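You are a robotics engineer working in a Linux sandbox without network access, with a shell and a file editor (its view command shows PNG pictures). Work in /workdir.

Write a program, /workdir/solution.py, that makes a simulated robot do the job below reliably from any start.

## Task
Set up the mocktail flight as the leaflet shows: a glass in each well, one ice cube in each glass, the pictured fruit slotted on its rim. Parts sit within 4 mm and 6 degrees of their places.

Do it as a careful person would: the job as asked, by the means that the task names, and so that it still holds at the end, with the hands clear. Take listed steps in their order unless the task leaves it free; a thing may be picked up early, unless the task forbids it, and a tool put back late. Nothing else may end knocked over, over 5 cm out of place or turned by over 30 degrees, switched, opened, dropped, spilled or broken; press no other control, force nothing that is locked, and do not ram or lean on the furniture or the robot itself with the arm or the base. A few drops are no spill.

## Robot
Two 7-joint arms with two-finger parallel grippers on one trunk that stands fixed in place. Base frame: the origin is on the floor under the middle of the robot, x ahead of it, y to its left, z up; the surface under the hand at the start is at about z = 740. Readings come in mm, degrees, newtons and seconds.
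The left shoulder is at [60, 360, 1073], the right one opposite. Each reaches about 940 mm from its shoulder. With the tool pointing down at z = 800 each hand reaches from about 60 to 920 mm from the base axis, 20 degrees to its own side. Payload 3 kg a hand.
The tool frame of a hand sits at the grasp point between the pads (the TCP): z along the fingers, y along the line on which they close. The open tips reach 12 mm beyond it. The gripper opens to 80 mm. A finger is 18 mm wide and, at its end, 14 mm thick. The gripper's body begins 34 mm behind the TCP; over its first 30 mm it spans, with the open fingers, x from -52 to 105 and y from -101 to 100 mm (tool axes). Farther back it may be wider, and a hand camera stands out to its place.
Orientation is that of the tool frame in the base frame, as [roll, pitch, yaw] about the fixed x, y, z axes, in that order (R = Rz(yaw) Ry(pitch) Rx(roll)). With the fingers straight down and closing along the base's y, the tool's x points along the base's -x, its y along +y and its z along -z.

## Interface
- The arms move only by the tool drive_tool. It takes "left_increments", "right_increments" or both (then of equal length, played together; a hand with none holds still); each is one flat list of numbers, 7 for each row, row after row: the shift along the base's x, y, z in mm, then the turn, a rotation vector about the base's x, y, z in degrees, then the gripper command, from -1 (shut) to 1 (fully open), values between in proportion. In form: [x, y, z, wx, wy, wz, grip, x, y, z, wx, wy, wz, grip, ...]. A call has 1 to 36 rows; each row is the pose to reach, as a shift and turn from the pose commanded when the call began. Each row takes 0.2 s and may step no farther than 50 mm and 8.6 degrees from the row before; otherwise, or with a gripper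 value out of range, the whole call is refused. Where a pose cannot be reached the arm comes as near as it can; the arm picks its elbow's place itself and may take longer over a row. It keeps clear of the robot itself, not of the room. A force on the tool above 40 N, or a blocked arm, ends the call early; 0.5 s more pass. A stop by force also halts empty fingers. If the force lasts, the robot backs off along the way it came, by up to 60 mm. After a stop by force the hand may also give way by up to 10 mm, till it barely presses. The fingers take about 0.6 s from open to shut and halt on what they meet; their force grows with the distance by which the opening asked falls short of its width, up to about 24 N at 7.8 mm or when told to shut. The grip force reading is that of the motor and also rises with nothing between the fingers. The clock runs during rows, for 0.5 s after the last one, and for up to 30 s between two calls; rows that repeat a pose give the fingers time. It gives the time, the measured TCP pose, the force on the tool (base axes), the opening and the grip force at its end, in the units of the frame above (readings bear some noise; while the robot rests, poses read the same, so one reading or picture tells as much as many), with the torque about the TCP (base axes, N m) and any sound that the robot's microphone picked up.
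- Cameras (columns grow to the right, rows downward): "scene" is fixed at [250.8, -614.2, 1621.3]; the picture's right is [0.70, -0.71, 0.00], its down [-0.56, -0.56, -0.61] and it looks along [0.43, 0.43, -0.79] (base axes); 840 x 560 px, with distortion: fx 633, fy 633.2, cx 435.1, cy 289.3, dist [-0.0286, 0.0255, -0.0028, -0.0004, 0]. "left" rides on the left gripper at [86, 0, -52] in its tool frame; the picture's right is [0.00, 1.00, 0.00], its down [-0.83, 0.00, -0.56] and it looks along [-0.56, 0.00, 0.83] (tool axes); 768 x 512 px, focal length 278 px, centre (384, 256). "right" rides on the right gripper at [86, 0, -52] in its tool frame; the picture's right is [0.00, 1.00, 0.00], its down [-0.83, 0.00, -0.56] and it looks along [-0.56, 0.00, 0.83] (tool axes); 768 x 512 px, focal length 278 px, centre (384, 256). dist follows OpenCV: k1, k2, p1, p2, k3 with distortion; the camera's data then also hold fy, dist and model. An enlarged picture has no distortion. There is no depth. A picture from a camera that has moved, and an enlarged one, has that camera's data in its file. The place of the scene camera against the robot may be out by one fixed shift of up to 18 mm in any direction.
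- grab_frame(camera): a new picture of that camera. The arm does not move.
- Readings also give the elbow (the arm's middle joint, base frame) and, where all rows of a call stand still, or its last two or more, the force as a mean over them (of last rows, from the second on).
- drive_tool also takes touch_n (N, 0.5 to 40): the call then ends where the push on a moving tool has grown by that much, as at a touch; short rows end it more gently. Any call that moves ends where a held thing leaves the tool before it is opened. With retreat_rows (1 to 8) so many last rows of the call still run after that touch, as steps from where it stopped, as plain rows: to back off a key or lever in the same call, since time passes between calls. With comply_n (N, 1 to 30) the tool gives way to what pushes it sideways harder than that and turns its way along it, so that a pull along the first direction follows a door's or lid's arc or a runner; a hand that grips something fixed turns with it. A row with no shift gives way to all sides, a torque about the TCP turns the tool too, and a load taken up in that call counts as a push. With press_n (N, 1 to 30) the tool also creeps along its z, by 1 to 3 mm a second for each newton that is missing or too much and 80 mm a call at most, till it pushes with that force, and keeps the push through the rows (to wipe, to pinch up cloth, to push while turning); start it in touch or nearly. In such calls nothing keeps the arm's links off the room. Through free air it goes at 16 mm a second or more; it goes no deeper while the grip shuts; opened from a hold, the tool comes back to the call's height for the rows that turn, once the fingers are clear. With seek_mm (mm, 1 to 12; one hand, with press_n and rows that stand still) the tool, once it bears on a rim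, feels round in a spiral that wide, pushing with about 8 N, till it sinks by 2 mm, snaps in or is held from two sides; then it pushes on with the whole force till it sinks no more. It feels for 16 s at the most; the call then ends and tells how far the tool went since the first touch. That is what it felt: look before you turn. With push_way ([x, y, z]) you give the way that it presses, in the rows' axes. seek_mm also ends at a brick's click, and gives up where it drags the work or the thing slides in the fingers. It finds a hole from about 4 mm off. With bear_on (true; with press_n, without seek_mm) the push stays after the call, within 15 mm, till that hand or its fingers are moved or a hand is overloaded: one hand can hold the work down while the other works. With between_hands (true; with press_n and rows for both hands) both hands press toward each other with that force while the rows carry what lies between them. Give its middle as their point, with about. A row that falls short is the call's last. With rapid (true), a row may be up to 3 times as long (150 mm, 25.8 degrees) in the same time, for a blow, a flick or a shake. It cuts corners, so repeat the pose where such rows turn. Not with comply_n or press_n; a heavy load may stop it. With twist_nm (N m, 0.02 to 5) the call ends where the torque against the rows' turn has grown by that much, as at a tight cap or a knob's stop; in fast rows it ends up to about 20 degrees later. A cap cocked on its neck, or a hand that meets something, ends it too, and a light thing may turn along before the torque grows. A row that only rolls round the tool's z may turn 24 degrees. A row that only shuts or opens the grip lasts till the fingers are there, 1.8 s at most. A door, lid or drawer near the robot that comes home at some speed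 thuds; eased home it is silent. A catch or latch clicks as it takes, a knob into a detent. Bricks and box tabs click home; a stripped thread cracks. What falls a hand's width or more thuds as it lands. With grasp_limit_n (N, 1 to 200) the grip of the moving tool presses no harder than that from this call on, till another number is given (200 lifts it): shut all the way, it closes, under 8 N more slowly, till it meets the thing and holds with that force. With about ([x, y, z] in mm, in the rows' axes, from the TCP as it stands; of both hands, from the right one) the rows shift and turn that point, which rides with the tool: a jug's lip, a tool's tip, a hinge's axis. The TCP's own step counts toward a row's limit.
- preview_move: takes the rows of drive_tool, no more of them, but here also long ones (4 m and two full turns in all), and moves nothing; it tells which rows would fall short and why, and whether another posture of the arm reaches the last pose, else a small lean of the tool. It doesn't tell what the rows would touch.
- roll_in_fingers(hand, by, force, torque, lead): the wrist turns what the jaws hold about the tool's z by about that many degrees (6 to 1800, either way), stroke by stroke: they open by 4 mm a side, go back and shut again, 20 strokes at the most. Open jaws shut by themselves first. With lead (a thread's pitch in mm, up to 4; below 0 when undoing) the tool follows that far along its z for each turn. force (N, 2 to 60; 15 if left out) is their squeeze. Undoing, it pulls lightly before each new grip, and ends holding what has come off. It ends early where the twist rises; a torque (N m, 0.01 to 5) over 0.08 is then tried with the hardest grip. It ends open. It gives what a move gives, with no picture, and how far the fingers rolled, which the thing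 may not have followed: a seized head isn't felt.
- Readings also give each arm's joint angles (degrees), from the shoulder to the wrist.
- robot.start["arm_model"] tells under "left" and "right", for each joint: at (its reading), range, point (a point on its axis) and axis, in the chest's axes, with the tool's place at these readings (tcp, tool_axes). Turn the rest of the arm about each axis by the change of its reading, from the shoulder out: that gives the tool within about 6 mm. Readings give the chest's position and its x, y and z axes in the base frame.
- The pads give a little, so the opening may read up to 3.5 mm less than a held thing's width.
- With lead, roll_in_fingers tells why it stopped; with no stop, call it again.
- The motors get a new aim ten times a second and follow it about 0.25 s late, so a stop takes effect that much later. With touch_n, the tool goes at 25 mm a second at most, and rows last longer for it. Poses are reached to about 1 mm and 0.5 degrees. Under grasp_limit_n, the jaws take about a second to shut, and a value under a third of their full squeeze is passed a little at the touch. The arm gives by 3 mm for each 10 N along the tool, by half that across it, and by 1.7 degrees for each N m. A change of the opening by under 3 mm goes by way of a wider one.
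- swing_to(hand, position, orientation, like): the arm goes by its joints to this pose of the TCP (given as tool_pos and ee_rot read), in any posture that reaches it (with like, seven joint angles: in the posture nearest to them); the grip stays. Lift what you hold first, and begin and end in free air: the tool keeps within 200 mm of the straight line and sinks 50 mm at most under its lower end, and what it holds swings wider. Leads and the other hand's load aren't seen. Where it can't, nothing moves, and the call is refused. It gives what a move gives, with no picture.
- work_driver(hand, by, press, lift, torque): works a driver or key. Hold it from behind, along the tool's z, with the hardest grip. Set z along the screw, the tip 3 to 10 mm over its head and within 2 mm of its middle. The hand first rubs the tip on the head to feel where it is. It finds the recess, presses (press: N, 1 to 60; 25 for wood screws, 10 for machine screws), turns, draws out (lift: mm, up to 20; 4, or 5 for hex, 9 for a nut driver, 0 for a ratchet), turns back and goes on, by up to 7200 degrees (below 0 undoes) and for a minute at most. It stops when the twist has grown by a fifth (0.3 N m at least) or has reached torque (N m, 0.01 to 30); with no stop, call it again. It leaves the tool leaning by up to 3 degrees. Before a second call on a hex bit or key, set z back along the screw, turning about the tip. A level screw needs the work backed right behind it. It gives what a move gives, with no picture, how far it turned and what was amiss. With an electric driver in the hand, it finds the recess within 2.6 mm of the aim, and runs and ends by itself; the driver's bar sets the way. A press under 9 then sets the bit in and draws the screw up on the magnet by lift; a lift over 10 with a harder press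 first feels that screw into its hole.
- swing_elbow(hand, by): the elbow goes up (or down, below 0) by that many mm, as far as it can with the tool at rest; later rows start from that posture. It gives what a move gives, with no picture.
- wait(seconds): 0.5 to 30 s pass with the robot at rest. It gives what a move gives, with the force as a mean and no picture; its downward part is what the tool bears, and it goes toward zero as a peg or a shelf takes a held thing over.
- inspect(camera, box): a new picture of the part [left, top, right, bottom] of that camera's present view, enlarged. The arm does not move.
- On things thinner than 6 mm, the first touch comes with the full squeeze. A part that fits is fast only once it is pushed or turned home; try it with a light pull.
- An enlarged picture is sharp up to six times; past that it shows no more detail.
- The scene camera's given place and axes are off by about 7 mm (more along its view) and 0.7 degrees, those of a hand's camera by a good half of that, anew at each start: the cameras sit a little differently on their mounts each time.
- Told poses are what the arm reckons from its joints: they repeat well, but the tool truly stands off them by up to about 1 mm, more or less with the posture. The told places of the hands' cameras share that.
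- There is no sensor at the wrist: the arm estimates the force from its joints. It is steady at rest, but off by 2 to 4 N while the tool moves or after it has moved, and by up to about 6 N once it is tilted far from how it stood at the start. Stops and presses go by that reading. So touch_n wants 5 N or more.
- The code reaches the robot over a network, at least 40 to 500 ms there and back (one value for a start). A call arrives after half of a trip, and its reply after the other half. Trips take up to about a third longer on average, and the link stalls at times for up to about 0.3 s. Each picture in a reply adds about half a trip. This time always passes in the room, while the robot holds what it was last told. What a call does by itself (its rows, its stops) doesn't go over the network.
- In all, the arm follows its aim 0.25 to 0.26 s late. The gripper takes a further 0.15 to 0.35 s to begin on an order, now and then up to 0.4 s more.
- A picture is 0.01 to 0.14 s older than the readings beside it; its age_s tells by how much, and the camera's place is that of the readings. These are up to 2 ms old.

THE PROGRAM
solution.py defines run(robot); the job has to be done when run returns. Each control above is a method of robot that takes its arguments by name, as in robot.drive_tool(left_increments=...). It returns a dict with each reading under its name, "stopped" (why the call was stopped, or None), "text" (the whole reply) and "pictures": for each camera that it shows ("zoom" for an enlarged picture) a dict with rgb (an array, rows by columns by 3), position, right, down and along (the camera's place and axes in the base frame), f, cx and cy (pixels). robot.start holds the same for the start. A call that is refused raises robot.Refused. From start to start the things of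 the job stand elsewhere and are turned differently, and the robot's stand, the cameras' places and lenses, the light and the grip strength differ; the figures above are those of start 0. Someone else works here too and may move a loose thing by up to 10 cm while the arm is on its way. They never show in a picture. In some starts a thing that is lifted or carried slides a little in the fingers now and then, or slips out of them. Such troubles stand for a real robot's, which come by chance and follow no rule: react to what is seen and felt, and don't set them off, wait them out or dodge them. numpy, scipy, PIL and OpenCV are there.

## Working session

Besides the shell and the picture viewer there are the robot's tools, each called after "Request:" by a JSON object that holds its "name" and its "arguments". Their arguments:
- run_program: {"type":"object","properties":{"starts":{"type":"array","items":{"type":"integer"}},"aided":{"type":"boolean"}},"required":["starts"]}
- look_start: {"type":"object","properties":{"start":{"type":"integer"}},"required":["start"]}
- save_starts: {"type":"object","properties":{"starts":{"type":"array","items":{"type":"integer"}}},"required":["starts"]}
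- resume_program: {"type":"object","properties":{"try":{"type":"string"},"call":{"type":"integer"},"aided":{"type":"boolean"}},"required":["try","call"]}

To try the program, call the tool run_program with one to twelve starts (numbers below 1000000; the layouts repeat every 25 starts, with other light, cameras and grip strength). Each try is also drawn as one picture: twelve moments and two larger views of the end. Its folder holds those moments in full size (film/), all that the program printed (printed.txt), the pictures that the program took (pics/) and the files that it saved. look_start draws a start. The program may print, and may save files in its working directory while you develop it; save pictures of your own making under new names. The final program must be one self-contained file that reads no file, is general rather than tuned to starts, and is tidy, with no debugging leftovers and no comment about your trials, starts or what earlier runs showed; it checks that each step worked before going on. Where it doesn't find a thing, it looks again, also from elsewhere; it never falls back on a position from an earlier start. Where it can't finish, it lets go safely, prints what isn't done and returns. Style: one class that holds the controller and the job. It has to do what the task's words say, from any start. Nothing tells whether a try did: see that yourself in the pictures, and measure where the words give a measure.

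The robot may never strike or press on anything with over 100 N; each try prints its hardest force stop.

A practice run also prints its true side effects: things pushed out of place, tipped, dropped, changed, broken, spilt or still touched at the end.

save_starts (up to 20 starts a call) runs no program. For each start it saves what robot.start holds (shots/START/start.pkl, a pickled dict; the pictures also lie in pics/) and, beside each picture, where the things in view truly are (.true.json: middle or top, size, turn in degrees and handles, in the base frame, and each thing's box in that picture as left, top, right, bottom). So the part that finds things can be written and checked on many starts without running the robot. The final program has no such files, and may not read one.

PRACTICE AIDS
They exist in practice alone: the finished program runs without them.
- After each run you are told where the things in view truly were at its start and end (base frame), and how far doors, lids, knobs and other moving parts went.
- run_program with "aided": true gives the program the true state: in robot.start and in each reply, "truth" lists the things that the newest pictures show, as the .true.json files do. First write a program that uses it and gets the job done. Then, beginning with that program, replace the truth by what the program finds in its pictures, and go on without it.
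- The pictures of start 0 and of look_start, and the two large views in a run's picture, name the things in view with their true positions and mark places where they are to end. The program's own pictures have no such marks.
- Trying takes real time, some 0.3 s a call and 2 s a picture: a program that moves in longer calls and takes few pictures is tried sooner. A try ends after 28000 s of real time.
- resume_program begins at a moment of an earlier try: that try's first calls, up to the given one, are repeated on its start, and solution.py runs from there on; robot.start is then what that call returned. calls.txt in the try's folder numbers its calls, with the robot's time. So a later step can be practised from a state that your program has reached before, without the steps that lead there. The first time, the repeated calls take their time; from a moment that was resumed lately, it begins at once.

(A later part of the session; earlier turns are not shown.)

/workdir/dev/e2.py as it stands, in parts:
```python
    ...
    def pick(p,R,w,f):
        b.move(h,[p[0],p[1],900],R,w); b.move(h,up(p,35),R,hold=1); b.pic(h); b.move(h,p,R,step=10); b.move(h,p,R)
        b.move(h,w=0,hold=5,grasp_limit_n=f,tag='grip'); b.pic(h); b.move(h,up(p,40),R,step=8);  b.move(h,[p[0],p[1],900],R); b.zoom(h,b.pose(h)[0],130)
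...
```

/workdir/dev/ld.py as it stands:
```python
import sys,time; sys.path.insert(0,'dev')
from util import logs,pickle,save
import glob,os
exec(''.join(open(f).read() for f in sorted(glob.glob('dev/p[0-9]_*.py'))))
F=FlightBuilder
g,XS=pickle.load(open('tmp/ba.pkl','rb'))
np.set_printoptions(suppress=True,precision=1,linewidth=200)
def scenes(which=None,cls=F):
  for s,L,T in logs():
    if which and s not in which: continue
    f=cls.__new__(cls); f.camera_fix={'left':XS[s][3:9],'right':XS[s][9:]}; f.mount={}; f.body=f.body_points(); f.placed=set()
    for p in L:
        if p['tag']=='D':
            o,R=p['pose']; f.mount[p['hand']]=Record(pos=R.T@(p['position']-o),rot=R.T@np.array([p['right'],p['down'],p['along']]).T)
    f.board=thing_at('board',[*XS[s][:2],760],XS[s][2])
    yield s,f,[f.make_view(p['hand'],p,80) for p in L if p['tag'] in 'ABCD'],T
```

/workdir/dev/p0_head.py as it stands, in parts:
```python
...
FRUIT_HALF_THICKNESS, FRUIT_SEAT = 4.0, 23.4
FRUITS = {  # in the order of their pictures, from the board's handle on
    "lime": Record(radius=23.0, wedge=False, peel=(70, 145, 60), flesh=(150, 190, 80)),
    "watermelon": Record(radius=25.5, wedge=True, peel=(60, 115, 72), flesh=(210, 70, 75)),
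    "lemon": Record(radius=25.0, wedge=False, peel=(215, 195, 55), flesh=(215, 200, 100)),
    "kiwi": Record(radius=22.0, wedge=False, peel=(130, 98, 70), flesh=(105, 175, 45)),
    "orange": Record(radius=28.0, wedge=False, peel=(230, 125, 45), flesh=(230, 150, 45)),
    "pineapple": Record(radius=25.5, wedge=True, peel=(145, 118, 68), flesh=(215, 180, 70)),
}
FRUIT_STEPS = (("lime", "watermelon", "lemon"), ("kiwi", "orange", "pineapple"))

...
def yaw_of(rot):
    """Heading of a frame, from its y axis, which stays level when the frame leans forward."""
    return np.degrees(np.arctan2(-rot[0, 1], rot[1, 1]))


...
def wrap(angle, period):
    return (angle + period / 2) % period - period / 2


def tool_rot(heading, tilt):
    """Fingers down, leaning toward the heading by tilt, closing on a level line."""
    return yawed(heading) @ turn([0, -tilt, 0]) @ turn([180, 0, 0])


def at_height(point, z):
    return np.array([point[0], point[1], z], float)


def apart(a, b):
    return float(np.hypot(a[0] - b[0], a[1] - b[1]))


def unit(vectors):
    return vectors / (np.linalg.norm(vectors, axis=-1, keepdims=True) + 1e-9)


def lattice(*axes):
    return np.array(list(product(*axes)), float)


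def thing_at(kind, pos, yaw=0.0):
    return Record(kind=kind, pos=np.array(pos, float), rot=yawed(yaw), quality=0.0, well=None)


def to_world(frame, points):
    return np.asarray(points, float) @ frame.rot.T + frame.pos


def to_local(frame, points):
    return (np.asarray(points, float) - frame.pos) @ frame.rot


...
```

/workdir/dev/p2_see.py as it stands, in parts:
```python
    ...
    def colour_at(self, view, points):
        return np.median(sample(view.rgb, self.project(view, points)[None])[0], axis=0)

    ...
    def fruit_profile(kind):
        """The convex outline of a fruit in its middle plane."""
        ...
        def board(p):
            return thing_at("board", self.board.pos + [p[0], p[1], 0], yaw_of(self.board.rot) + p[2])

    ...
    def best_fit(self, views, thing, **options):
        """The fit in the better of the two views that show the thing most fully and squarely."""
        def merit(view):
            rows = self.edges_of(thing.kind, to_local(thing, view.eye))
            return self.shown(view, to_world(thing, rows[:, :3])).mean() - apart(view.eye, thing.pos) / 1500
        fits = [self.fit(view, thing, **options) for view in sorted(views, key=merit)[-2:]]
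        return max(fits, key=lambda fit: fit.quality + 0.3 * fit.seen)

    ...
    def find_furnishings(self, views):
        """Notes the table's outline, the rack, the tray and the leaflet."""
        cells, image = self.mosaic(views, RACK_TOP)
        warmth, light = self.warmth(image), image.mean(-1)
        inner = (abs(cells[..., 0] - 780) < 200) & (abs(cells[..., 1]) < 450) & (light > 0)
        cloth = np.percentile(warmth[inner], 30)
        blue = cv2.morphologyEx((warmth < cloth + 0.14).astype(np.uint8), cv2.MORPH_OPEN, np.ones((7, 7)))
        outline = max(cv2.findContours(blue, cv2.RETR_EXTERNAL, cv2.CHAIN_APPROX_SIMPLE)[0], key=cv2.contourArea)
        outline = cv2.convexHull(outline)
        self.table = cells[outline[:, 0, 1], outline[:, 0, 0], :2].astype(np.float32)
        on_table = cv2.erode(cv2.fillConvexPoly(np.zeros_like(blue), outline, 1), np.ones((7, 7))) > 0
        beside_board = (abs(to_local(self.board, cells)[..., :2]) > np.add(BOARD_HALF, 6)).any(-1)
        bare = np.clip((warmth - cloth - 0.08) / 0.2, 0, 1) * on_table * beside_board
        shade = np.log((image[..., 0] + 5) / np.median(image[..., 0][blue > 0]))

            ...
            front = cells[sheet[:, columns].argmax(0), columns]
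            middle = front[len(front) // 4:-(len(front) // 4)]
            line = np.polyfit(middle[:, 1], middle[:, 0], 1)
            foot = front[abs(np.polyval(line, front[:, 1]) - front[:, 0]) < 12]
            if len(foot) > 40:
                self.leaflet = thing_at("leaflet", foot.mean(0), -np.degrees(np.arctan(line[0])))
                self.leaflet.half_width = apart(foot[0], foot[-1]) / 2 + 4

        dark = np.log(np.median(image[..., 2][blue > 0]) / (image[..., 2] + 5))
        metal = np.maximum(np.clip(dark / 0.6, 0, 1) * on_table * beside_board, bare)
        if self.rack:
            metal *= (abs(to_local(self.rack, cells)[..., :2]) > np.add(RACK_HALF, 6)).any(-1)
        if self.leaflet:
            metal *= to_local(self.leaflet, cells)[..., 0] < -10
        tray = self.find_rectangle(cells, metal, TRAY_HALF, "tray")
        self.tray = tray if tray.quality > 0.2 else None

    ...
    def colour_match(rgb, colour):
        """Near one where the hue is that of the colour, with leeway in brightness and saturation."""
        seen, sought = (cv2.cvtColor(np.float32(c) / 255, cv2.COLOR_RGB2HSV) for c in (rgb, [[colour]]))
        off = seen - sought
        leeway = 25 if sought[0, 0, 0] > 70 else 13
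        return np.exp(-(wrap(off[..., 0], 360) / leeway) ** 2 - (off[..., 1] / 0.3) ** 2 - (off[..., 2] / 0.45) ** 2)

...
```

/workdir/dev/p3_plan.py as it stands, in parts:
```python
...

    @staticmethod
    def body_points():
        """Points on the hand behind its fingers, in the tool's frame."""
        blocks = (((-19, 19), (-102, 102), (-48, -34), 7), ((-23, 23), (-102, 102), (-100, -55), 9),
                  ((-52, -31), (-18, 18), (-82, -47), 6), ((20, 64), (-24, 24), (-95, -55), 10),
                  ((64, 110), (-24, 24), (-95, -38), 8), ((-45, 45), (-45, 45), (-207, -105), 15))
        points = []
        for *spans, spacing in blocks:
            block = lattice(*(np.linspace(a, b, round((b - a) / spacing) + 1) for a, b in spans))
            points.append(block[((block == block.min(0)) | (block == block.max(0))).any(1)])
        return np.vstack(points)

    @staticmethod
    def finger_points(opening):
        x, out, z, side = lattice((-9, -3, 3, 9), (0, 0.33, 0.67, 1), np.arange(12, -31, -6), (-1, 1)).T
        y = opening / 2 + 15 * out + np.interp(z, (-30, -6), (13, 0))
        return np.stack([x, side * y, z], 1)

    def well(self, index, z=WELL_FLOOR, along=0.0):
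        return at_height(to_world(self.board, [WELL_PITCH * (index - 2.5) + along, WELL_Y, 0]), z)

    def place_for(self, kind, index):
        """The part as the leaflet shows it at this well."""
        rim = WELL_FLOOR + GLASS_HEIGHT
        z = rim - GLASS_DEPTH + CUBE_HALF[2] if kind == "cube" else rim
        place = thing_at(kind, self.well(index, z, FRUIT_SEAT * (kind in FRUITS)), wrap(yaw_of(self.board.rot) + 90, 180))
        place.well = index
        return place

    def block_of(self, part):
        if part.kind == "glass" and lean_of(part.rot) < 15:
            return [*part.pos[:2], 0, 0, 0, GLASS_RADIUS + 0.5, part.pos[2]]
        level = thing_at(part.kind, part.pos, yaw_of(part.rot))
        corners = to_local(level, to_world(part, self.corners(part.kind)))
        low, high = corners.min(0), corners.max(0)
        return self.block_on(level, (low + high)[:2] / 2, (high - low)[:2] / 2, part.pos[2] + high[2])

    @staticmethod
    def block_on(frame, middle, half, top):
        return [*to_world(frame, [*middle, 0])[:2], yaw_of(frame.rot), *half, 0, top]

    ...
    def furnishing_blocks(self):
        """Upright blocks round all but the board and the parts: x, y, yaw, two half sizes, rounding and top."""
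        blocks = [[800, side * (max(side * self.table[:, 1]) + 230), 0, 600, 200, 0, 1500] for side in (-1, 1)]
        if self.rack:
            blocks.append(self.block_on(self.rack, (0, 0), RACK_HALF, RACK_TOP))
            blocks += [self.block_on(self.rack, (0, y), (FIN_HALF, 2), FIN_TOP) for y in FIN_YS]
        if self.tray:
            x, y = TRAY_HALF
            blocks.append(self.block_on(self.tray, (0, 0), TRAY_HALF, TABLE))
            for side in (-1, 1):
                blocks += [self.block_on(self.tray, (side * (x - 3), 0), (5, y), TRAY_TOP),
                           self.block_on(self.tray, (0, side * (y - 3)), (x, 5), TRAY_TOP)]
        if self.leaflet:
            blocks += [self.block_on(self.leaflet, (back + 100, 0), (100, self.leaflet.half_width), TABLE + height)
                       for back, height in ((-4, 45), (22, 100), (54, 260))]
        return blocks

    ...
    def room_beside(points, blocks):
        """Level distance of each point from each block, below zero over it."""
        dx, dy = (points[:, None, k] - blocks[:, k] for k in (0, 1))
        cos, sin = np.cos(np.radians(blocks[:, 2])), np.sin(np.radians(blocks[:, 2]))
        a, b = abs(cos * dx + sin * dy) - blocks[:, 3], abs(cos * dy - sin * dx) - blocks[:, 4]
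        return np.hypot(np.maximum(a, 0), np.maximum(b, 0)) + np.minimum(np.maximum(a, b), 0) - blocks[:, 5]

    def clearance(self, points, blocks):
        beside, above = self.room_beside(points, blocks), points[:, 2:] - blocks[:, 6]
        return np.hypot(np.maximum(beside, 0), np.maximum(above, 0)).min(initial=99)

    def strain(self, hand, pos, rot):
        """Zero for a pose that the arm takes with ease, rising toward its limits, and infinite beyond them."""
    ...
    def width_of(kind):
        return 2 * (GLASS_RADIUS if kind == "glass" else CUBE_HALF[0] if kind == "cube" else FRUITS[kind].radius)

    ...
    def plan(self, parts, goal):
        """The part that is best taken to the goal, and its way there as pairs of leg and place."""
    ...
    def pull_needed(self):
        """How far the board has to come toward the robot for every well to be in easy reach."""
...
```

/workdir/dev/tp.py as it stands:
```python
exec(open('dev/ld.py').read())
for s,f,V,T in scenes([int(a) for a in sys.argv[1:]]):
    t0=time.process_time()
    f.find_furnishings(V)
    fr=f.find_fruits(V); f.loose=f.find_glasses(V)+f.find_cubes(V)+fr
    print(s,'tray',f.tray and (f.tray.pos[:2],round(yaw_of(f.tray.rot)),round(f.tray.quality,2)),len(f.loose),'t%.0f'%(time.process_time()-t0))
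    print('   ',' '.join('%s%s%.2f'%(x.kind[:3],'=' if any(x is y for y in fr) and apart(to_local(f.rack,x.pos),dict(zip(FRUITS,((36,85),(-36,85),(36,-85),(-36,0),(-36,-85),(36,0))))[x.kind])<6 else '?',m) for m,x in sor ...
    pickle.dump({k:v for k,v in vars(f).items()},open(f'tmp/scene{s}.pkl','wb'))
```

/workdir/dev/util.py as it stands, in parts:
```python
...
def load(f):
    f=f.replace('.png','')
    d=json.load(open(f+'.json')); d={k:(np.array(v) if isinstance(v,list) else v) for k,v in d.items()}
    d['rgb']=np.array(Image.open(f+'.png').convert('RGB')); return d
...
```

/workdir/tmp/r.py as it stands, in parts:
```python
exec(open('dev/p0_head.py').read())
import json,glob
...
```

View /workdir/tmp/a.png

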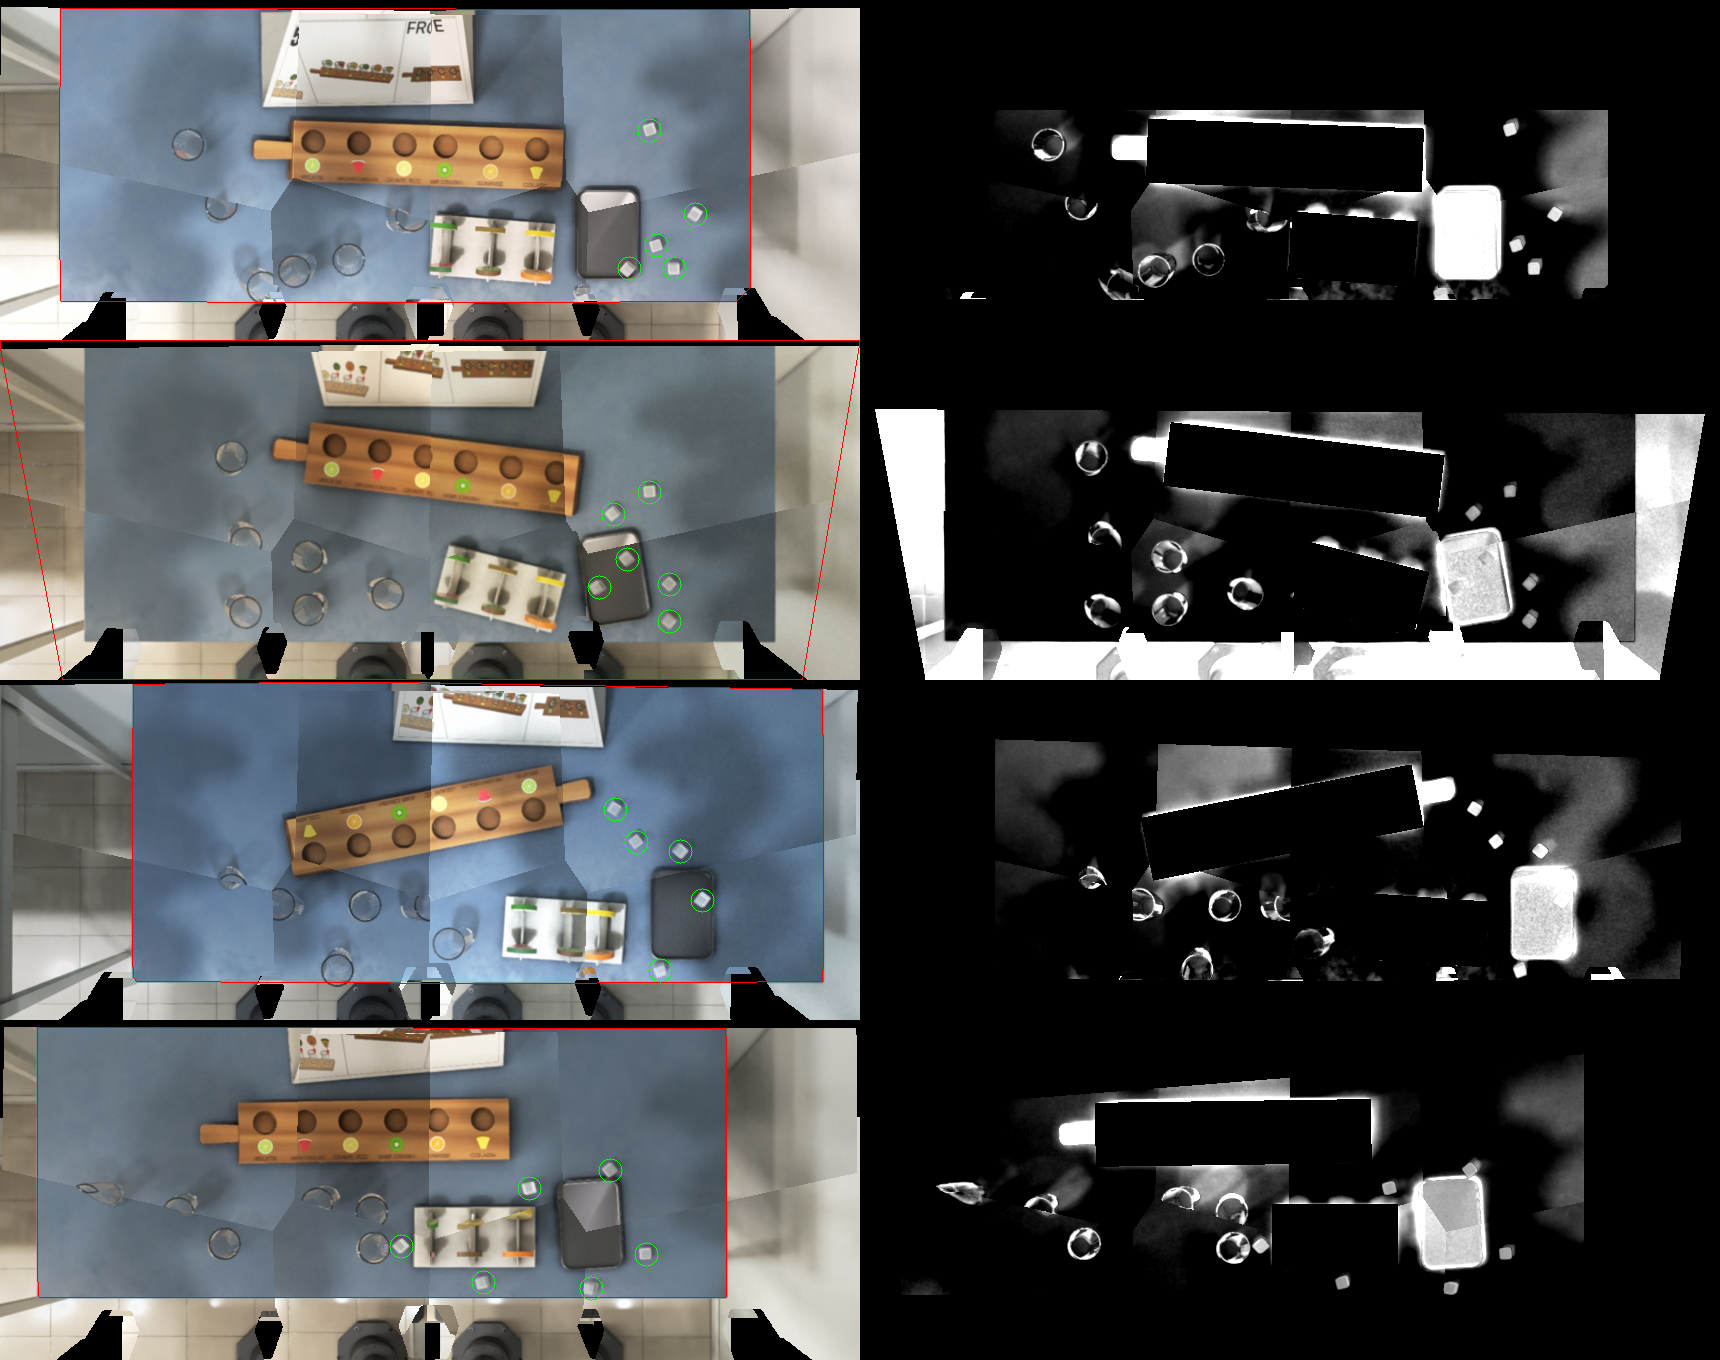

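```bash
cd /workdir && python3 - <<'E'
s=open('dev/p2_see.py').read()
s=s.replace("blue = cv2.morphologyEx((warmth < cloth + 0.14).astype(np.uint8), cv2.MORPH_OPEN, np.ones((7, 7)))","blue = cv2.morphologyEx(np.uint8((warmth < cloth + 0.14) & (light > 0)), cv2.MORPH_OPEN, np.ones((7, 7)))")
s=s.replace('''        dark = np.log(np.median(image[..., 2][blue > 0]) / (image[..., 2] + 5))
        metal = np.maximum(np.clip(dark / 0.6, 0, 1) * on_table * beside_board, bare)
''','''        metal = np.clip((warmth - cloth - 0.08) / 0.1, 0, 1) * on_table * beside_board
''')
open('dev/p2_see.py','w').write(s)
E
cat > tmp/v.py <<'E'
exec(open('dev/ld.py').read())
A={0:[],1:[]}
for s,f,V,T in scenes():
    f.rack=pickle.load(open(f'tmp/scene{s}.pkl','rb'))['rack']
    for hand in SIDE:
      W=[v for v in V if v.hand==hand]; white=np.median(W[0].rgb[-20:,284:484].reshape(-1,3),0)
      print(s,hand,white,[np.median(v.rgb[-20:,284:484]) for v in W],f.colour_at(min(W,key=lambda v:apart(v.eye,f.rack.pos)),to_world(f.rack,lattice((-40,0,40),(-110,-45,45,110),(0,)))))
    row={0:[],1:[]}
    for kind,(x,y) in zip(FRUITS,((36,85),(-36,85),(36,-85),(-36,0),(-36,-85),(36,0))):
        t=f.best_fit(V,thing_at(kind,to_world(f.rack,[x,y,40]),yaw_of(f.rack.rot)),within=5)
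        pr=f.fruit_profile(kind); top=pr[(abs(pr[:,1])<17)&(pr[:,2]>0)]
        v1=min(V,key=lambda v:apart(v.eye,t.pos)); v2=min([v for v in V if abs(unit(to_local(t,v.eye))[0])>.25],key=lambda v:apart(v.eye,t.pos))
        for v,P in ((v1,top),(v2,np.vstack([top*k+[4*np.sign(to_local(t,v2.eye)[0]),0,0] for k in(.3,.55)]))):
            c=f.colour_at(v,to_world(t,P)); white=np.median(v.rgb[-20:,284:484].reshape(-1,3),0)
            for k in (0,1): row[k].append(cv2.cvtColor(np.float32([[c*(white.mean()/white)**k]])/255,cv2.COLOR_RGB2HSV)[0,0]*[1,100,100])
    for k in (0,1): A[k].append(row[k])
for k in (0,1): print(np.hstack([np.median(A[k],0),np.std(A[k],0),np.min(A[k],0),np.max(A[k],0)]))
E
python3 tmp/v.py
```

```text
2 right [242. 228. 210.] [np.float32(226.0), np.float32(216.0), np.float32(169.0), np.float32(176.0)] [236.4 228.5 219.2]
2 left [255. 253. 243.] [np.float32(252.0), np.float32(236.0), np.float32(188.0), np.float32(206.0)] [213.7 196.3 155.8]
3 right [173. 178. 180.] [np.float32(178.0), np.float32(186.0), np.float32(218.0), np.float32(198.0)] [211.1 211.5 203.5]
3 left [238. 229. 217.] [np.float32(226.0), np.float32(204.0), np.float32(126.0), np.float32(247.0)] [237.1 231.2 224.4]
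4 right [172. 161. 148.] [np.float32(160.0), np.float32(173.0), np.float32(176.0), np.float32(166.0)] [215.7 196.8 161. ]
4 left [146. 138. 126.] [np.float32(138.0), np.float32(142.0), np.float32(149.0), np.float32(146.0)] [159.4 152.  134.5]
5 right [172. 172. 165.] [np.float32(168.0), np.float32(166.0), np.float32(188.0), np.float32(186.0)] [181.5 174.6 150.4]
5 left [225. 215. 195.] [np.float32(215.0), np.float32(198.0), np.float32(163.0), np.float32(164.0)] [189.1 179.6 157.4]
6 right [244. 240. 226.] [np.float32(238.0), np.float32(249.0), np.float32(191.0), np.float32(188.0)] [239.8 240.7 232.5]
6 left [175. 179. 174.] [np.float32(175.0), np.float32(170.0), np.float32(180.0), np.float32(178.0)] [202.9 198.8 185.2]
7 right [161. 156. 139.] [np.float32(156.0), np.float32(176.0), np.float32(166.0), np.float32(186.0)] [222.1 211.1 181.2]
7 left [235. 220. 194.] [np.float32(200.0), np.float32(178.0), np.float32(155.0), np.float32(159.0)] [223.  205.3 174.1]
8 right [239. 239. 234.] [np.float32(236.0), np.float32(252.0), np.float32(188.0), np.float32(162.0)] [238.7 230.9 207.8]
8 left [204. 202. 197.] [np.float32(201.0), np.float32(201.0), np.float32(140.0), np.float32(157.0)] [140.  142.3 133.7]
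9 right [187. 195. 200.] [np.float32(193.0), np.float32(199.0), np.float32(217.0), np.float32(194.0)] [219.6 214.1 210.3]
9 left [230. 221. 213.] [np.float32(221.0), np.float32(219.0), np.float32(144.0), np.float32(156.0)] [167.8 168.5 167.2]
10 right [218. 207. 186.] [np.float32(205.0), np.float32(190.0), np.float32(108.0), np.float32(140.0)] [196.9 184.  166.3]
10 left [209. 196. 176.] [np.float32(195.0), np.float32(189.0), np.float32(127.0), np.float32(190.0)] [165.9 155.7 138.3]
12 right [186. 190. 192.] [np.float32(190.0), np.float32(208.0), np.float32(217.0), np.float32(200.0)] [201.5 184.2 167.8]
12 left [254. 245. 229.] [np.float32(245.0), np.float32(220.0), np.float32(170.0), np.float32(194.0)] [192.1 182.  163.7]
13 right [226. 216. 200.] [np.float32(215.0), np.float32(208.0), np.float32(158.0), np.float32(167.0)] [212.1 206.4 182. ]
13 left [161. 168. 168.] [np.float32(166.0), np.float32(187.0), np.float32(177.0), np.float32(185.0)] [178.  181.3 174.6]
26 right [202. 198. 186.] [np.float32(195.0), np.float32(196.0), np.float32(162.0), np.float32(155.0)] [166.  162.4 146.2]
26 left [218. 210. 194.] [np.float32(209.0), np.float32(209.0), np.float32(162.0), np.float32(154.0)] [208.6 206.9 190.9]
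[[105.3  60.4  59.5   4.2   7.5   7.8  99.3  38.5  42.5 114.   64.4  69.8]
 [ 70.8  47.9  53.6   5.5   6.6   6.3  64.   32.3  41.4  81.5  55.8  65.5]
 [122.6  36.4  50.5   9.2   2.1   5.3 108.6  31.   41.7 138.6  39.7  59.2]
 [  4.6  63.6  56.8  10.7  18.4  13.8   1.1  10.6  22.2  40.2  69.2  65.2]
 [ 50.8  80.4  87.6   3.5   2.9   6.7  44.   73.6  73.4  57.7  84.1  99.6]
 [ 50.8  42.   49.8  44.2  21.6  20.6  32.9   1.5  18.2 199.9  58.9  74.2]
 [ 28.8  44.8  54.8   2.2   5.6   5.6  23.7  30.1  44.9  31.   49.9  63.2]
 [ 84.1  61.4  44.4  11.9  13.4   7.3  44.   19.2  36.6  93.7  73.7  65.5]
 [ 29.7  76.6  93.4   2.5   6.1   6.1  26.5  62.2  76.   33.9  82.6  99.8]
 [ 29.5  66.2  71.2   3.8  16.4   4.5  26.5  12.6  60.1  41.8  75.5  76.6]
 [ 39.4  53.3  43.5   2.1   6.6  12.5  35.6  36.9  35.1  43.   60.3  74.8]
 [ 44.3  54.3  62.   58.9  23.8  19.6  39.7   1.6  15.7 199.3  68.1  70.3]]
[[107.   58.1  59.3   2.5   6.7   7.8 104.5  38.8  41.9 112.3  60.7  69.6]
 [ 67.6  50.   53.2   6.1   7.4   6.5  55.4  31.   40.5  77.   57.4  65.5]
 [129.2  36.6  50.1   4.9   2.1   5.4 124.7  31.8  41.2 140.1  38.8  58.9]
 [  5.1  64.6  59.2  11.8  19.7  15.7   3.2   7.3  21.8  45.7  70.6  71.6]
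 [ 51.7  79.1  85.6   2.8   2.1   7.3  48.4  73.1  71.3  57.7  81.6  98.9]
 [ 47.7  39.9  51.4  49.3  22.2  20.8  27.2   1.4  18.1 215.2  62.   71.9]
 [ 28.3  39.5  52.5   1.9   3.5   5.4  22.7  29.2  45.5  29.8  44.   62.2]
 [ 80.7  59.4  44.3  10.6  16.3   6.6  46.2   7.4  36.3  86.8  76.   62. ]
 [ 30.4  77.1  91.9   2.5   6.1   6.2  26.2  61.4  73.9  34.8  80.5  98.5]
 [ 28.6  71.3  73.3  69.1  19.8   6.2  23.5   0.5  64.3 277.7  75.8  86.9]
 [ 40.1  50.5  43.4   1.5   4.9  12.5  37.2  38.   34.2  42.7  55.1  75.6]
 [ 43.2  52.3  63.3   6.4  21.9  20.3  26.5   1.3  16.8  48.5  70.6  76.2]]
```

```bash
cd /workdir && python3 - <<'E'
s=open('dev/p0_head.py').read()
a=s.index("FRUITS = {"); b=s.index("FRUIT_STEPS")
s=s[:a]+'''FRUITS = {  # in the order of their pictures, from the board's handle on; colours as hue, saturation and value
    "lime": Record(radius=23.0, wedge=False, peel=(105, 0.58, 0.58), flesh=(72, 0.48, 0.55)),
    "watermelon": Record(radius=25.5, wedge=True, peel=(123, 0.36, 0.50), flesh=(3, 0.64, 0.58)),
    "lemon": Record(radius=25.0, wedge=False, peel=(51, 0.80, 0.87), flesh=(50, 0.52, 0.65)),
    "kiwi": Record(radius=22.0, wedge=False, peel=(28, 0.43, 0.55), flesh=(86, 0.63, 0.48)),
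    "orange": Record(radius=28.0, wedge=False, peel=(30, 0.75, 0.92), flesh=(30, 0.70, 0.72)),
    "pineapple": Record(radius=25.5, wedge=True, peel=(39, 0.52, 0.50), flesh=(44, 0.60, 0.64)),
}
'''+s[b:]
s=s.replace("FRUIT_STEPS = ","GRIP_FORCE, FRUIT_GRIP_FORCE = {\"glass\": 12, \"cube\": 7}, 5\nFRUIT_STEPS = ")
open('dev/p0_head.py','w').write(s)
s=open('dev/p2_see.py').read()
s=s.replace('''        seen, sought = (cv2.cvtColor(np.float32(c) / 255, cv2.COLOR_RGB2HSV) for c in (rgb, [[colour]]))
        off = seen - sought
        leeway = 25 if sought[0, 0, 0] > 70 else 13
''','''        off = cv2.cvtColor(np.float32(rgb) / 255, cv2.COLOR_RGB2HSV) - colour
        leeway = 25 if colour[0] > 70 else 13
''')
open('dev/p2_see.py','w').write(s)
E
cat > dev/tplan.py <<'E'
exec(open('dev/ld.py').read())
for s in map(int,sys.argv[1:]):
    f=F.__new__(F); vars(f).update(pickle.load(open(f'tmp/scene{s}.pkl','rb'))); f.body=f.body_points(); t0=time.process_time()
    if s==2: f.loose.append(thing_at('cube',[528,-302,750],20))
    if s==8: f.loose.append(thing_at('cube',[523,-308,750],20))
    pull=f.pull_needed(); f.board.pos[0]-=pull; out=[]
    right=sorted(range(6),key=lambda i:f.well(i)[1])
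    steps=[('glass',i) for i in right]+[('cube',i) for i in right]+[(k,list(FRUITS).index(k)) for k in ('watermelon','lime','lemon','kiwi','orange','pineapple')]
    for kind,i in steps:
        try: p=f.plan([x for x in f.loose if x.kind==kind],f.place_for(kind,i))
        except Exception as e: out.append(f'{kind[:3]}:FAIL{[x.pos for x in f.loose if x.kind==kind]}'); continue
        out.append(kind[:2]+':'+'+'.join('%s%d(%d,%d)'%(l.pick.hand[0].upper(),l.pick.tilt,wrap(l.pick.heading,360),wrap(l.put.heading,360)) for l,_ in p.way)+'=%.0f'%p.cost)
        f.loose=[x for x in f.loose if x is not p.part]; f.placed.add((kind,i))
    print(s,'pull',pull,' '.join(out),'t%.0f'%(time.process_time()-t0))
E
export OMP_NUM_THREADS=1; (for a in "2 3 4 5 6 7" "8 9 10 12 13 26"; do (python3 dev/tp.py $a | cut -c1-90; python3 dev/tplan.py $a) > tmp/tp${a:0:1}.txt 2>&1 & done; wait); cat tmp/tp[28].txt
```

```text
2 tray (array([ 650., -356.]), 0, 0.75) 17 t15
    kiw=0.64 pin=0.60 lim=0.58 ora=0.54 lem=0.53 wat=0.42 pin?0.16
3 tray (array([ 713.2, -324.2]), 4, 0.9) 18 t14
    wat=0.27 kiw=0.26 ora=0.23 pin=0.23 lim=0.19 lem=0.18 kiw?0.10 pin?0.09 wat?0.06 kiw?0
4 tray (array([ 665.6, -408.3]), -4, 0.83) 18 t15
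    pin=0.52 lim=0.48 kiw=0.46 wat=0.24 lem=0.24 ora=0.21 kiw?0.12 kiw?0.12 kiw?0.08 kiw?0
5 tray (array([ 656.3, -412.1]), -3, 0.87) 18 t18
    lim=0.52 pin=0.52 kiw=0.49 ora=0.47 wat=0.45 lem=0.25 pin?0.09 pin?0.04
6 tray (array([ 653.3, -423.6]), 12, 0.91) 18 t18
    wat=0.57 lim=0.56 ora=0.54 kiw=0.52 pin=0.50 lem=0.24
7 tray (array([ 641.9, -368.1]), 9, 0.82) 18 t16
    pin=0.60 lim=0.50 lem=0.42 ora=0.21 pin?0.21 kiw=0.21 kiw?0.13 wat=0.12 pin?0.10 lim?0
2 pull 0 gl:R29(6,-18)=0 gl:R29(18,-12)=0 gl:R29(24,-6)=0 gl:L29(-6,-30)=0 gl:L29(0,-24)=0 gl:L29(24,-18)=0 cu:R29(-32,-2)=0 cu:R29(4,-2)=1 cu:R24(-74,-2)=1 cu:R38(14,-2)=2 cu:L29(8,-2)=3 cub:FAIL[array([ 582. , -398.1,  754. ])] wa:L12(-4,-2)=5 li:L6(-4,-2)=5 le:L18(-4,-2)=7 ki:R18(-4,-2)=8 or:R6(-4,-2)=5 pi:R29(-4,-2)=0 t6
3 pull 30 gl:R34(12,18)=0 gl:R42(12,6)=2 gl:L29(-6,-18)=0 gl:L29(-12,-24)=0 gl:L29(-6,-18)=0 gl:L29(6,-12)=0 cu:R34(-10,7)=0 cu:R42(-162,7)=2 cu:L34(-2,7)=1 cu:R34(-12,0)+L29(0,7)=5 cu:R29(20,0)+L29(0,7)=7 cu:R0(-90,0)+L29(0,7)=10 wa:L12(0,7)=5 li:L0(1,7)=5 le:R18(0,0)+L18(0,7)=11 kiw:FAIL[array([649.4, -90.5, 788. ])] ora:FAIL[array([ 649.5, -175.2,  788. ])] pi:R29(0,7)=0 t5
4 pull 0 gl:R29(6,-24)=0 gl:R29(6,-18)=0 gl:R29(24,-12)=0 gl:L42(12,-24)=1 gl:L29(0,-18)=0 gl:L29(-12,-24)=0 cu:R29(-23,-5)=0 cu:R29(-71,-5)=0 cu:R24(7,-5)=0 cu:R12(-96,0)+R34(0,-5)=13 cu:R29(15,0)+L29(0,-5)=9 cub:FAIL[array([ 629.9, -450. ,  754. ])] wa:R6(0,-5)=5 li:R0(-1,-5)=5 le:R18(-1,-5)=6 kiw:FAIL[array([ 625.7, -175.2,  788. ])] or:R29(0,-1)+L18(-1,-5)=12 pi:L29(-1,-5)=0 t6
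5 pull 0 gl:R29(0,-18)=0 gl:R29(18,-12)=0 gl:R29(6,-6)=0 gl:L29(-6,-36)=0 gl:L29(42,-30)=0 gl:L29(-6,-24)=0 cu:R29(-62,0)=0 cu:R29(-53,0)=0 cu:R24(-48,0)=1 cu:R42(5,0)=2 cu:R42(-23,0)=3 cu:L42(-24,0)=7 wa:L12(0,0)=5 li:L12(0,0)=5 le:R18(-1,0)=6 ki:R6(-1,0)=7 or:R0(-1,0)=4 pi:R29(-1,0)=0 t6
6 pull 0 gl:R29(12,-18)=0 gl:R29(0,-12)=0 gl:R29(24,-6)=0 gl:L29(0,-30)=0 gl:L29(-12,-24)=0 gl:L29(-12,-18)=0 cu:R29(-19,1)=0 cu:R29(32,1)=1 cu:R24(-121,1)=4 cu:R18(175,0)+L29(0,1)=12 cub:FAIL[array([ 574.1, -397.1,  754. ]), array([ 641.6, -468.1,  754. ])] cub:FAIL[array([ 574.1, -397.1,  754. ]), array([ 641.6, -468.1,  754. ])] wa:R6(1,1)=5 li:R6(1,1)=5 le:R18(1,1)=6 ki:L12(1,1)=8 or:R29(2,1)+L6(1,1)=9 pi:L29(1,1)=0 t7
7 pull 15 gl:R29(12,-18)=0 gl:R29(18,-12)=0 gl:R29(42,0)=0 gl:L38(-6,-24)=1 gl:L29(18,-18)=0 gl:L29(-6,-18)=0 cu:R29(4,-6)=0 cu:R29(-44,-6)=0 cu:R29(-127,-6)=1 cu:R18(-139,0)+L38(0,-6)=7 cu:R24(-68,0)+L29(0,-6)=7 cu:R0(-74,0)+L29(0,-6)=10 wat:FAIL[array([607.8, -50.7, 788. ])] li:L18(-13,-6)=6 lem:FAIL[array([ 635.5, -232.9,  788. ])] ki:R18(-12,-6)=9 or:R12(-14,-6)=5 pi:R29(-14,-6)=0 t6
8 tray (array([ 648., -506.]), 0, 0.89) 17 t16
    ora=0.49 lim=0.43 kiw=0.37 wat=0.33 lem=0.30 pin=0.22 lim?0.05 wat?0.05 pin?0.05 pin?0
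9 tray (array([ 650., -404.]), 0, 0.93) 18 t13
    ora=0.44 pin=0.44 lim=0.42 wat=0.40 kiw=0.37 lem=0.20 pin?0.04
10 tray (array([ 710.8, -322.1]), 3, 0.84) 18 t13
    kiw=0.26 wat=0.23 ora=0.22 pin=0.22 lem=0.21 lim=0.19 lim?0.13 pin?0.11 pin?0.11 kiw?0
12 tray (array([ 650., -506.]), 0, 0.96) 18 t16
    ora=0.60 lim=0.50 wat=0.50 kiw=0.49 lem=0.49 pin=0.26 kiw?0.09
13 tray (array([ 655.1, -396. ]), -3, 0.7) 18 t18
    lim=0.61 pin=0.55 wat=0.46 kiw=0.41 lem=0.26 ora=0.24 kiw?0.08 pin?0.04
26 tray (array([ 650., -456.]), 0, 0.92) 18 t19
    lim=0.51 wat=0.49 ora=0.46 lem=0.44 kiw=0.42 pin=0.20 pin?0.09 pin?0.08 kiw?0.08
8 pull 0 gl:R29(12,-18)=0 gl:R29(18,-12)=0 gl:R29(6,-6)=0 gl:L29(-18,-30)=0 gl:L29(-6,-24)=0 gl:L29(-48,-18)=0 cu:R29(-34,11)=0 cu:R29(-39,11)=0 cu:R29(-54,11)=0 cu:R24(20,11)=2 cu:R6(-4,0)+L29(0,11)=10 cub:FAIL[array([ 678.5, -544.3,  754. ])] wa:R12(-3,11)=5 li:R12(-4,11)=5 le:R18(-4,11)=6 ki:L18(-3,11)=8 or:R24(-3,-4)+L0(-4,11)=9 pi:L38(-4,11)=3 t7
9 pull 15 gl:R29(18,12)=0 gl:R34(6,18)=0 gl:L34(-12,-24)=1 gl:L29(-12,-24)=0 gl:L29(-18,-24)=0 gl:L29(0,-18)=0 cu:R29(-46,8)=0 cu:R34(-35,8)=0 cu:R42(0,8)=2 cu:R24(-43,-90)+L29(90,8)=6 cu:R29(-55,-90)+L42(0,8)=6 cu:R24(-60,-90)+L29(90,8)=6 wa:L12(-2,8)=5 li:L6(-1,8)=5 le:R18(-2,-2)+L18(-2,8)=11 kiw:FAIL[array([ 606.3, -200.7,  788. ])] ora:FAIL[array([ 602.2, -286.7,  788. ])] pi:R29(-2,8)=0 t5
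10 pull 39 gl:R29(12,18)=0 gl:R38(6,30)=1 gl:L34(-6,-18)=0 gl:L29(0,-24)=0 gl:L29(-24,-18)=0 gl:L29(12,-12)=0 cu:R29(4,0)=0 cu:R34(16,0)=3 cu:L42(-11,0)=3 cu:R24(-74,0)+L29(0,0)=9 cu:R0(0,0)+L29(0,0)=10 cub:FAIL[array([ 819.1, -361.4,  750. ])] wa:L18(0,0)=5 li:L12(0,0)=5 le:R18(0,0)+L18(0,0)=12 kiw:FAIL[array([649.1, -90.9, 788. ])] ora:FAIL[array([ 649.2, -175.5,  788. ])] pi:R29(0,0)=0 t6
12 pull 0 gl:R29(24,-18)=0 gl:R29(12,-12)=0 gl:R34(0,12)=0 gl:L34(-6,-24)=0 gl:L29(-36,-24)=0 gl:L29(-24,-18)=0 cu:R29(-16,3)=0 cu:R29(-3,3)=0 cu:R34(-16,3)=0 cu:L34(-2,3)=1 cu:R29(-67,0)+L29(0,3)=4 cu:R29(-58,0)+L29(0,3)=4 wa:L18(2,3)=6 li:L18(2,3)=7 lem:FAIL[array([ 692.6, -357.9,  788. ])] kiw:FAIL[array([ 616.1, -276.5,  788. ])] or:R18(3,3)=6 pi:R29(2,3)=0 t6
13 pull 21 gl:R29(18,-18)=0 gl:R29(0,-12)=0 gl:R42(54,-6)=2 gl:L42(6,-24)=1 gl:L29(0,-30)=0 gl:L29(-6,-24)=0 cu:R29(-35,0)=0 cu:R29(-6,0)=0 cu:R29(0,0)=1 cu:R38(-9,0)=5 cu:R24(-54,0)+L29(0,0)=9 cub:FAIL[array([ 712.6, -363.5,  754. ])] wat:FAIL[array([ 618. , -103.1,  788. ])] li:L18(5,0)=5 lem:FAIL[array([ 708. , -265.2,  788. ])] ki:R18(6,0)=8 or:R18(5,0)=5 pi:R29(5,0)=0 t6
26 pull 0 gl:R29(12,-12)=0 gl:R29(12,-6)=0 gl:L34(-18,-24)=0 gl:L29(-42,-30)=0 gl:L29(-6,-24)=0 gl:L29(0,-18)=0 cu:R29(-7,-9)=0 cu:R29(-62,-9)=0 cu:L34(-26,-9)=2 cu:R24(-26,0)+L29(0,-9)=4 cu:R0(-34,0)+L29(0,-9)=8 cu:R18(-145,0)+L29(0,-9)=9 wa:L18(1,-9)=6 li:L18(1,-9)=6 le:R18(2,2)+L18(2,-9)=13 kiw:FAIL[array([ 603.4, -243.7,  788. ])] or:R12(2,-9)=6 pi:R29(2,-9)=0 t6
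```

```bash
cd /workdir && python3 - <<'E'
s=open('dev/p3_plan.py').read()
a=s.index("    @staticmethod\n    def grip_point"); b=s.index("    @staticmethod\n    def link")
s=s[:a]+'''    @staticmethod
    def fingertip_drop(rot):
        return -(lattice((-9, 9), (0,), (12,)) @ rot[2]).min()

    def ways_to_hold(self, part, picking):
        """Heading, tilt, height of the tool over the part's origin, opening and drawback of each possible grip."""
        width, yaw = self.width_of(part.kind), wrap(yaw_of(part.rot), 180)
        for tilt in TILTS:
            if part.kind == "glass":
                yield from ((heading, tilt, -4, width + 14, 0) for heading in range(-96, 97, 6))
            elif part.kind in FRUITS:
                yield yaw, tilt, 16 if FRUITS[part.kind].wedge else 4, width + 12, 0
            else:
                flush = CUBE_HALF[2] + self.fingertip_drop(tool_rot(0, tilt))
                slants, depths = ((0, -12, 12, -24, 24), (15, 7)) if picking else ((0,), (15,))
                for side, slant, depth in product(range(0, 360, 90), slants, depths):
                    drawback = abs(slant) / 8 + (depth < 10) * (2 + tilt / 10)
                    yield yaw + side + slant, tilt, flush - depth, width + 11 + abs(slant) / 3.3, drawback

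    def grips(self, part, blocks, picking):
        """For each hand and tilt that can hold the part where it is, the best grip and what it costs."""
        rim = WELL_FLOOR + GLASS_HEIGHT
        over_glass = part.well is not None and part.kind != "glass"
        blocks = blocks[(self.room_beside(part.pos[None], blocks)[0] < 200) & (blocks[:, 6] > (rim + 1) * over_glass)]
        best = {}
        for heading, tilt, rise, opening, drawback in self.ways_to_hold(part, picking):
            rot, pos = tool_rot(heading, tilt), at_height(part.pos, rim + 17 if over_glass else part.pos[2] + rise)
            strains = {hand: max(self.strain(hand, pos, rot), self.strain(hand, at_height(pos, rim + 88), rot)) for hand in SIDE}
            if min(strains.values()) == np.inf:
                continue
            room = self.clearance(np.vstack([self.body, self.finger_points(opening)]) @ rot.T + pos, blocks)
            for hand in SIDE:
                cost = drawback + strains[hand] + (max(0, 11 - room) / 4) ** 2 + abs(tilt - 30) / 30
                if room > 2.5 and cost < getattr(best.get((hand, tilt)), "cost", np.inf):
                    best[hand, tilt] = Record(hand=hand, heading=heading, tilt=tilt, rise=rise, opening=opening, cost=cost)
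        return best

'''+s[b:]
s=s.replace('''            for side in (-1, 1):
                blocks += [self.block_on(self.tray, (side * (x - 3), 0), (5, y), TRAY_TOP),
                           self.block_on(self.tray, (0, side * (y - 3)), (x, 5), TRAY_TOP)]
''','''            for a, b in product((-1, 1), (-1, 1)):
                rim = (((x - 3, 0), (5, y - 14)), ((0, y - 3), (x - 14, 5)), ((x - 9, y - 9), (5, 5)))
                blocks += [self.block_on(self.tray, np.multiply(middle, (a, b)), half, TRAY_TOP) for middle, half in rim]
''')
open('dev/p3_plan.py','w').write(s)
E
export OMP_NUM_THREADS=1; (for a in "2 3 4 5 6 7" "8 9 10 12 13 26"; do (python3 dev/tplan.py $a) > tmp/tp${a:0:1}.txt 2>&1 & done; wait); cat tmp/tp[28].txt | sed 's/gl:[^ ]* //g'; grep -rh -A12 -i '"name": ".*tray' shots/*/pics/*.true.json | head -0; python3 - <<'E'
import json,glob
for f in glob.glob('/workdir/shots/*/pics/*.true.json'):
    T=json.load(open(f)); T=T if isinstance(T,list) else T.get('things',T)
    for t in T:
        if 'tray' in t['name']: print(t); raise SystemExit
E
```

```text
2 pull 0 cu:R29(-32,-2)=0 cu:R24(-85,-2)=1 cu:R24(-74,-2)=1 cu:R38(14,-2)=2 cu:L29(8,-2)=3 cu:R0(-42,0)+L29(0,-2)=12 wa:L29(-4,-2)=0 li:L29(-4,-2)=0 le:L18(-4,-2)=2 ki:R29(-4,-2)=1 or:R29(-4,-2)=0 pi:R29(-4,-2)=0 t8
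3 pull 30 cu:R34(-10,7)=0 cu:R38(-2,7)=2 cu:R34(-12,0)+L34(0,7)=5 cu:R29(17,0)+L29(0,7)=5 cu:R29(20,0)+L29(0,7)=7 cu:R0(-90,0)+L29(0,7)=10 wa:L29(0,7)=0 li:L29(1,7)=0 le:R18(0,0)+L29(0,7)=5 ki:L42(0,7)=2 or:R34(0,7)=1 pi:R29(0,7)=0 t7
4 pull 0 cu:R29(-23,-5)=0 cu:R29(-71,-5)=0 cu:R24(7,-5)=0 cu:R29(-105,-5)=8 cu:R0(-74,0)+L29(0,-5)=12 cu:R0(-72,0)+L29(0,-5)=12 wa:R29(0,-5)=0 li:R29(-1,-5)=0 le:R18(-1,-5)=2 ki:R34(-1,-5)=2 or:L29(0,-5)=1 pi:L29(-1,-5)=0 t10
5 pull 0 cu:R29(-53,0)=0 cu:R29(-62,0)=0 cu:R29(-48,0)=1 cu:R42(5,0)=2 cu:R42(-23,0)=3 cu:L42(-36,0)=4 wa:L29(0,0)=0 li:L29(0,0)=0 le:R18(-1,0)=1 ki:R29(-1,0)=1 or:R29(-1,0)=0 pi:R29(-1,0)=0 t8
6 pull 0 cu:R29(-19,1)=0 cu:R29(32,1)=1 cu:R29(-133,1)=2 cu:R29(-61,1)=8 cu:R18(175,0)+L29(0,1)=12 cu:R6(-122,0)+L29(0,1)=12 wa:R29(1,1)=0 li:R29(1,1)=0 le:R18(1,1)=1 ki:L29(1,1)=1 or:L34(2,1)=2 pi:L29(1,1)=0 t10
7 pull 15 cu:R29(4,-6)=0 cu:R29(-44,-6)=0 cu:R29(-37,-6)=1 cu:R18(-139,0)+L38(0,-6)=7 cu:R24(-68,0)+L29(0,-6)=7 cu:R0(-74,0)+L29(0,-6)=10 wa:L29(-13,-6)=0 li:L29(-13,-6)=0 le:R18(-14,-14)+L42(-14,-6)=7 ki:R29(-12,-6)=2 or:R29(-14,-6)=0 pi:R29(-14,-6)=0 t10
8 pull 0 cu:R29(-39,11)=0 cu:R29(-34,11)=0 cu:R29(-54,11)=0 cu:R24(20,11)=2 cu:R6(-4,0)+L29(0,11)=9 cu:R0(-37,0)+L29(0,11)=12 wa:R29(-3,11)=0 li:R29(-4,11)=0 le:R18(-4,11)=2 ki:L29(-3,11)=2 or:R24(-3,-4)+L29(-4,11)=4 pi:L38(-4,11)=3 t9
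9 pull 15 cu:R29(-46,8)=0 cu:R34(-35,8)=0 cu:R42(0,8)=1 cu:R29(-55,-90)+L42(0,8)=6 cu:R24(-43,-90)+L29(90,8)=6 cu:R24(-60,-90)+L29(90,8)=6 wa:L29(-2,8)=0 li:L29(-1,8)=0 le:R18(-2,-2)+L29(-2,8)=5 ki:R34(-3,8)=2 or:R29(-2,8)=0 pi:R29(-2,8)=0 t7
10 pull 39 cu:R29(4,0)=0 cu:R34(16,0)=3 cu:L42(-11,0)=3 cu:R29(-62,0)+L29(0,0)=9 cu:R0(0,0)+L29(0,0)=10 cu:R29(-28,0)+L29(0,0)=11 wa:L29(0,0)=0 li:L29(0,0)=0 le:R18(0,0)+L29(0,0)=5 ki:L42(0,0)=2 or:R34(0,0)=1 pi:R29(0,0)=0 t8
12 pull 0 cu:R29(-16,3)=0 cu:R29(-3,3)=0 cu:R34(-16,3)=0 cu:L34(-2,3)=1 cu:R29(-67,0)+L29(0,3)=4 cu:R29(-58,0)+L29(0,3)=4 wa:L29(2,3)=0 li:L29(2,3)=0 le:R18(3,2)+R34(2,3)=7 ki:R29(2,3)=2 or:R29(3,3)=0 pi:R29(2,3)=0 t6
13 pull 21 cu:R29(-35,0)=0 cu:R29(-6,0)=0 cu:R29(0,0)=1 cu:R38(-9,0)=5 cu:R24(-54,0)+L29(0,0)=9 cu:R0(-20,0)+L29(0,0)=12 wa:L29(6,0)=0 li:L29(5,0)=0 le:R18(5,6)+R34(6,0)=6 ki:R29(6,0)=1 or:R29(5,0)=0 pi:R29(5,0)=0 t8
26 pull 0 cu:R29(-7,-9)=0 cu:R29(-62,-9)=0 cu:L38(-26,-9)=1 cu:R24(-26,0)+L29(0,-9)=4 cu:R24(-145,0)+L29(0,-9)=7 cu:R24(-148,0)+L29(0,-9)=7 wa:L29(1,-9)=0 li:L29(1,-9)=0 le:R18(2,2)+L29(2,-9)=5 ki:R29(1,-9)=2 or:R29(2,-9)=0 pi:R29(2,-9)=0 t9
```

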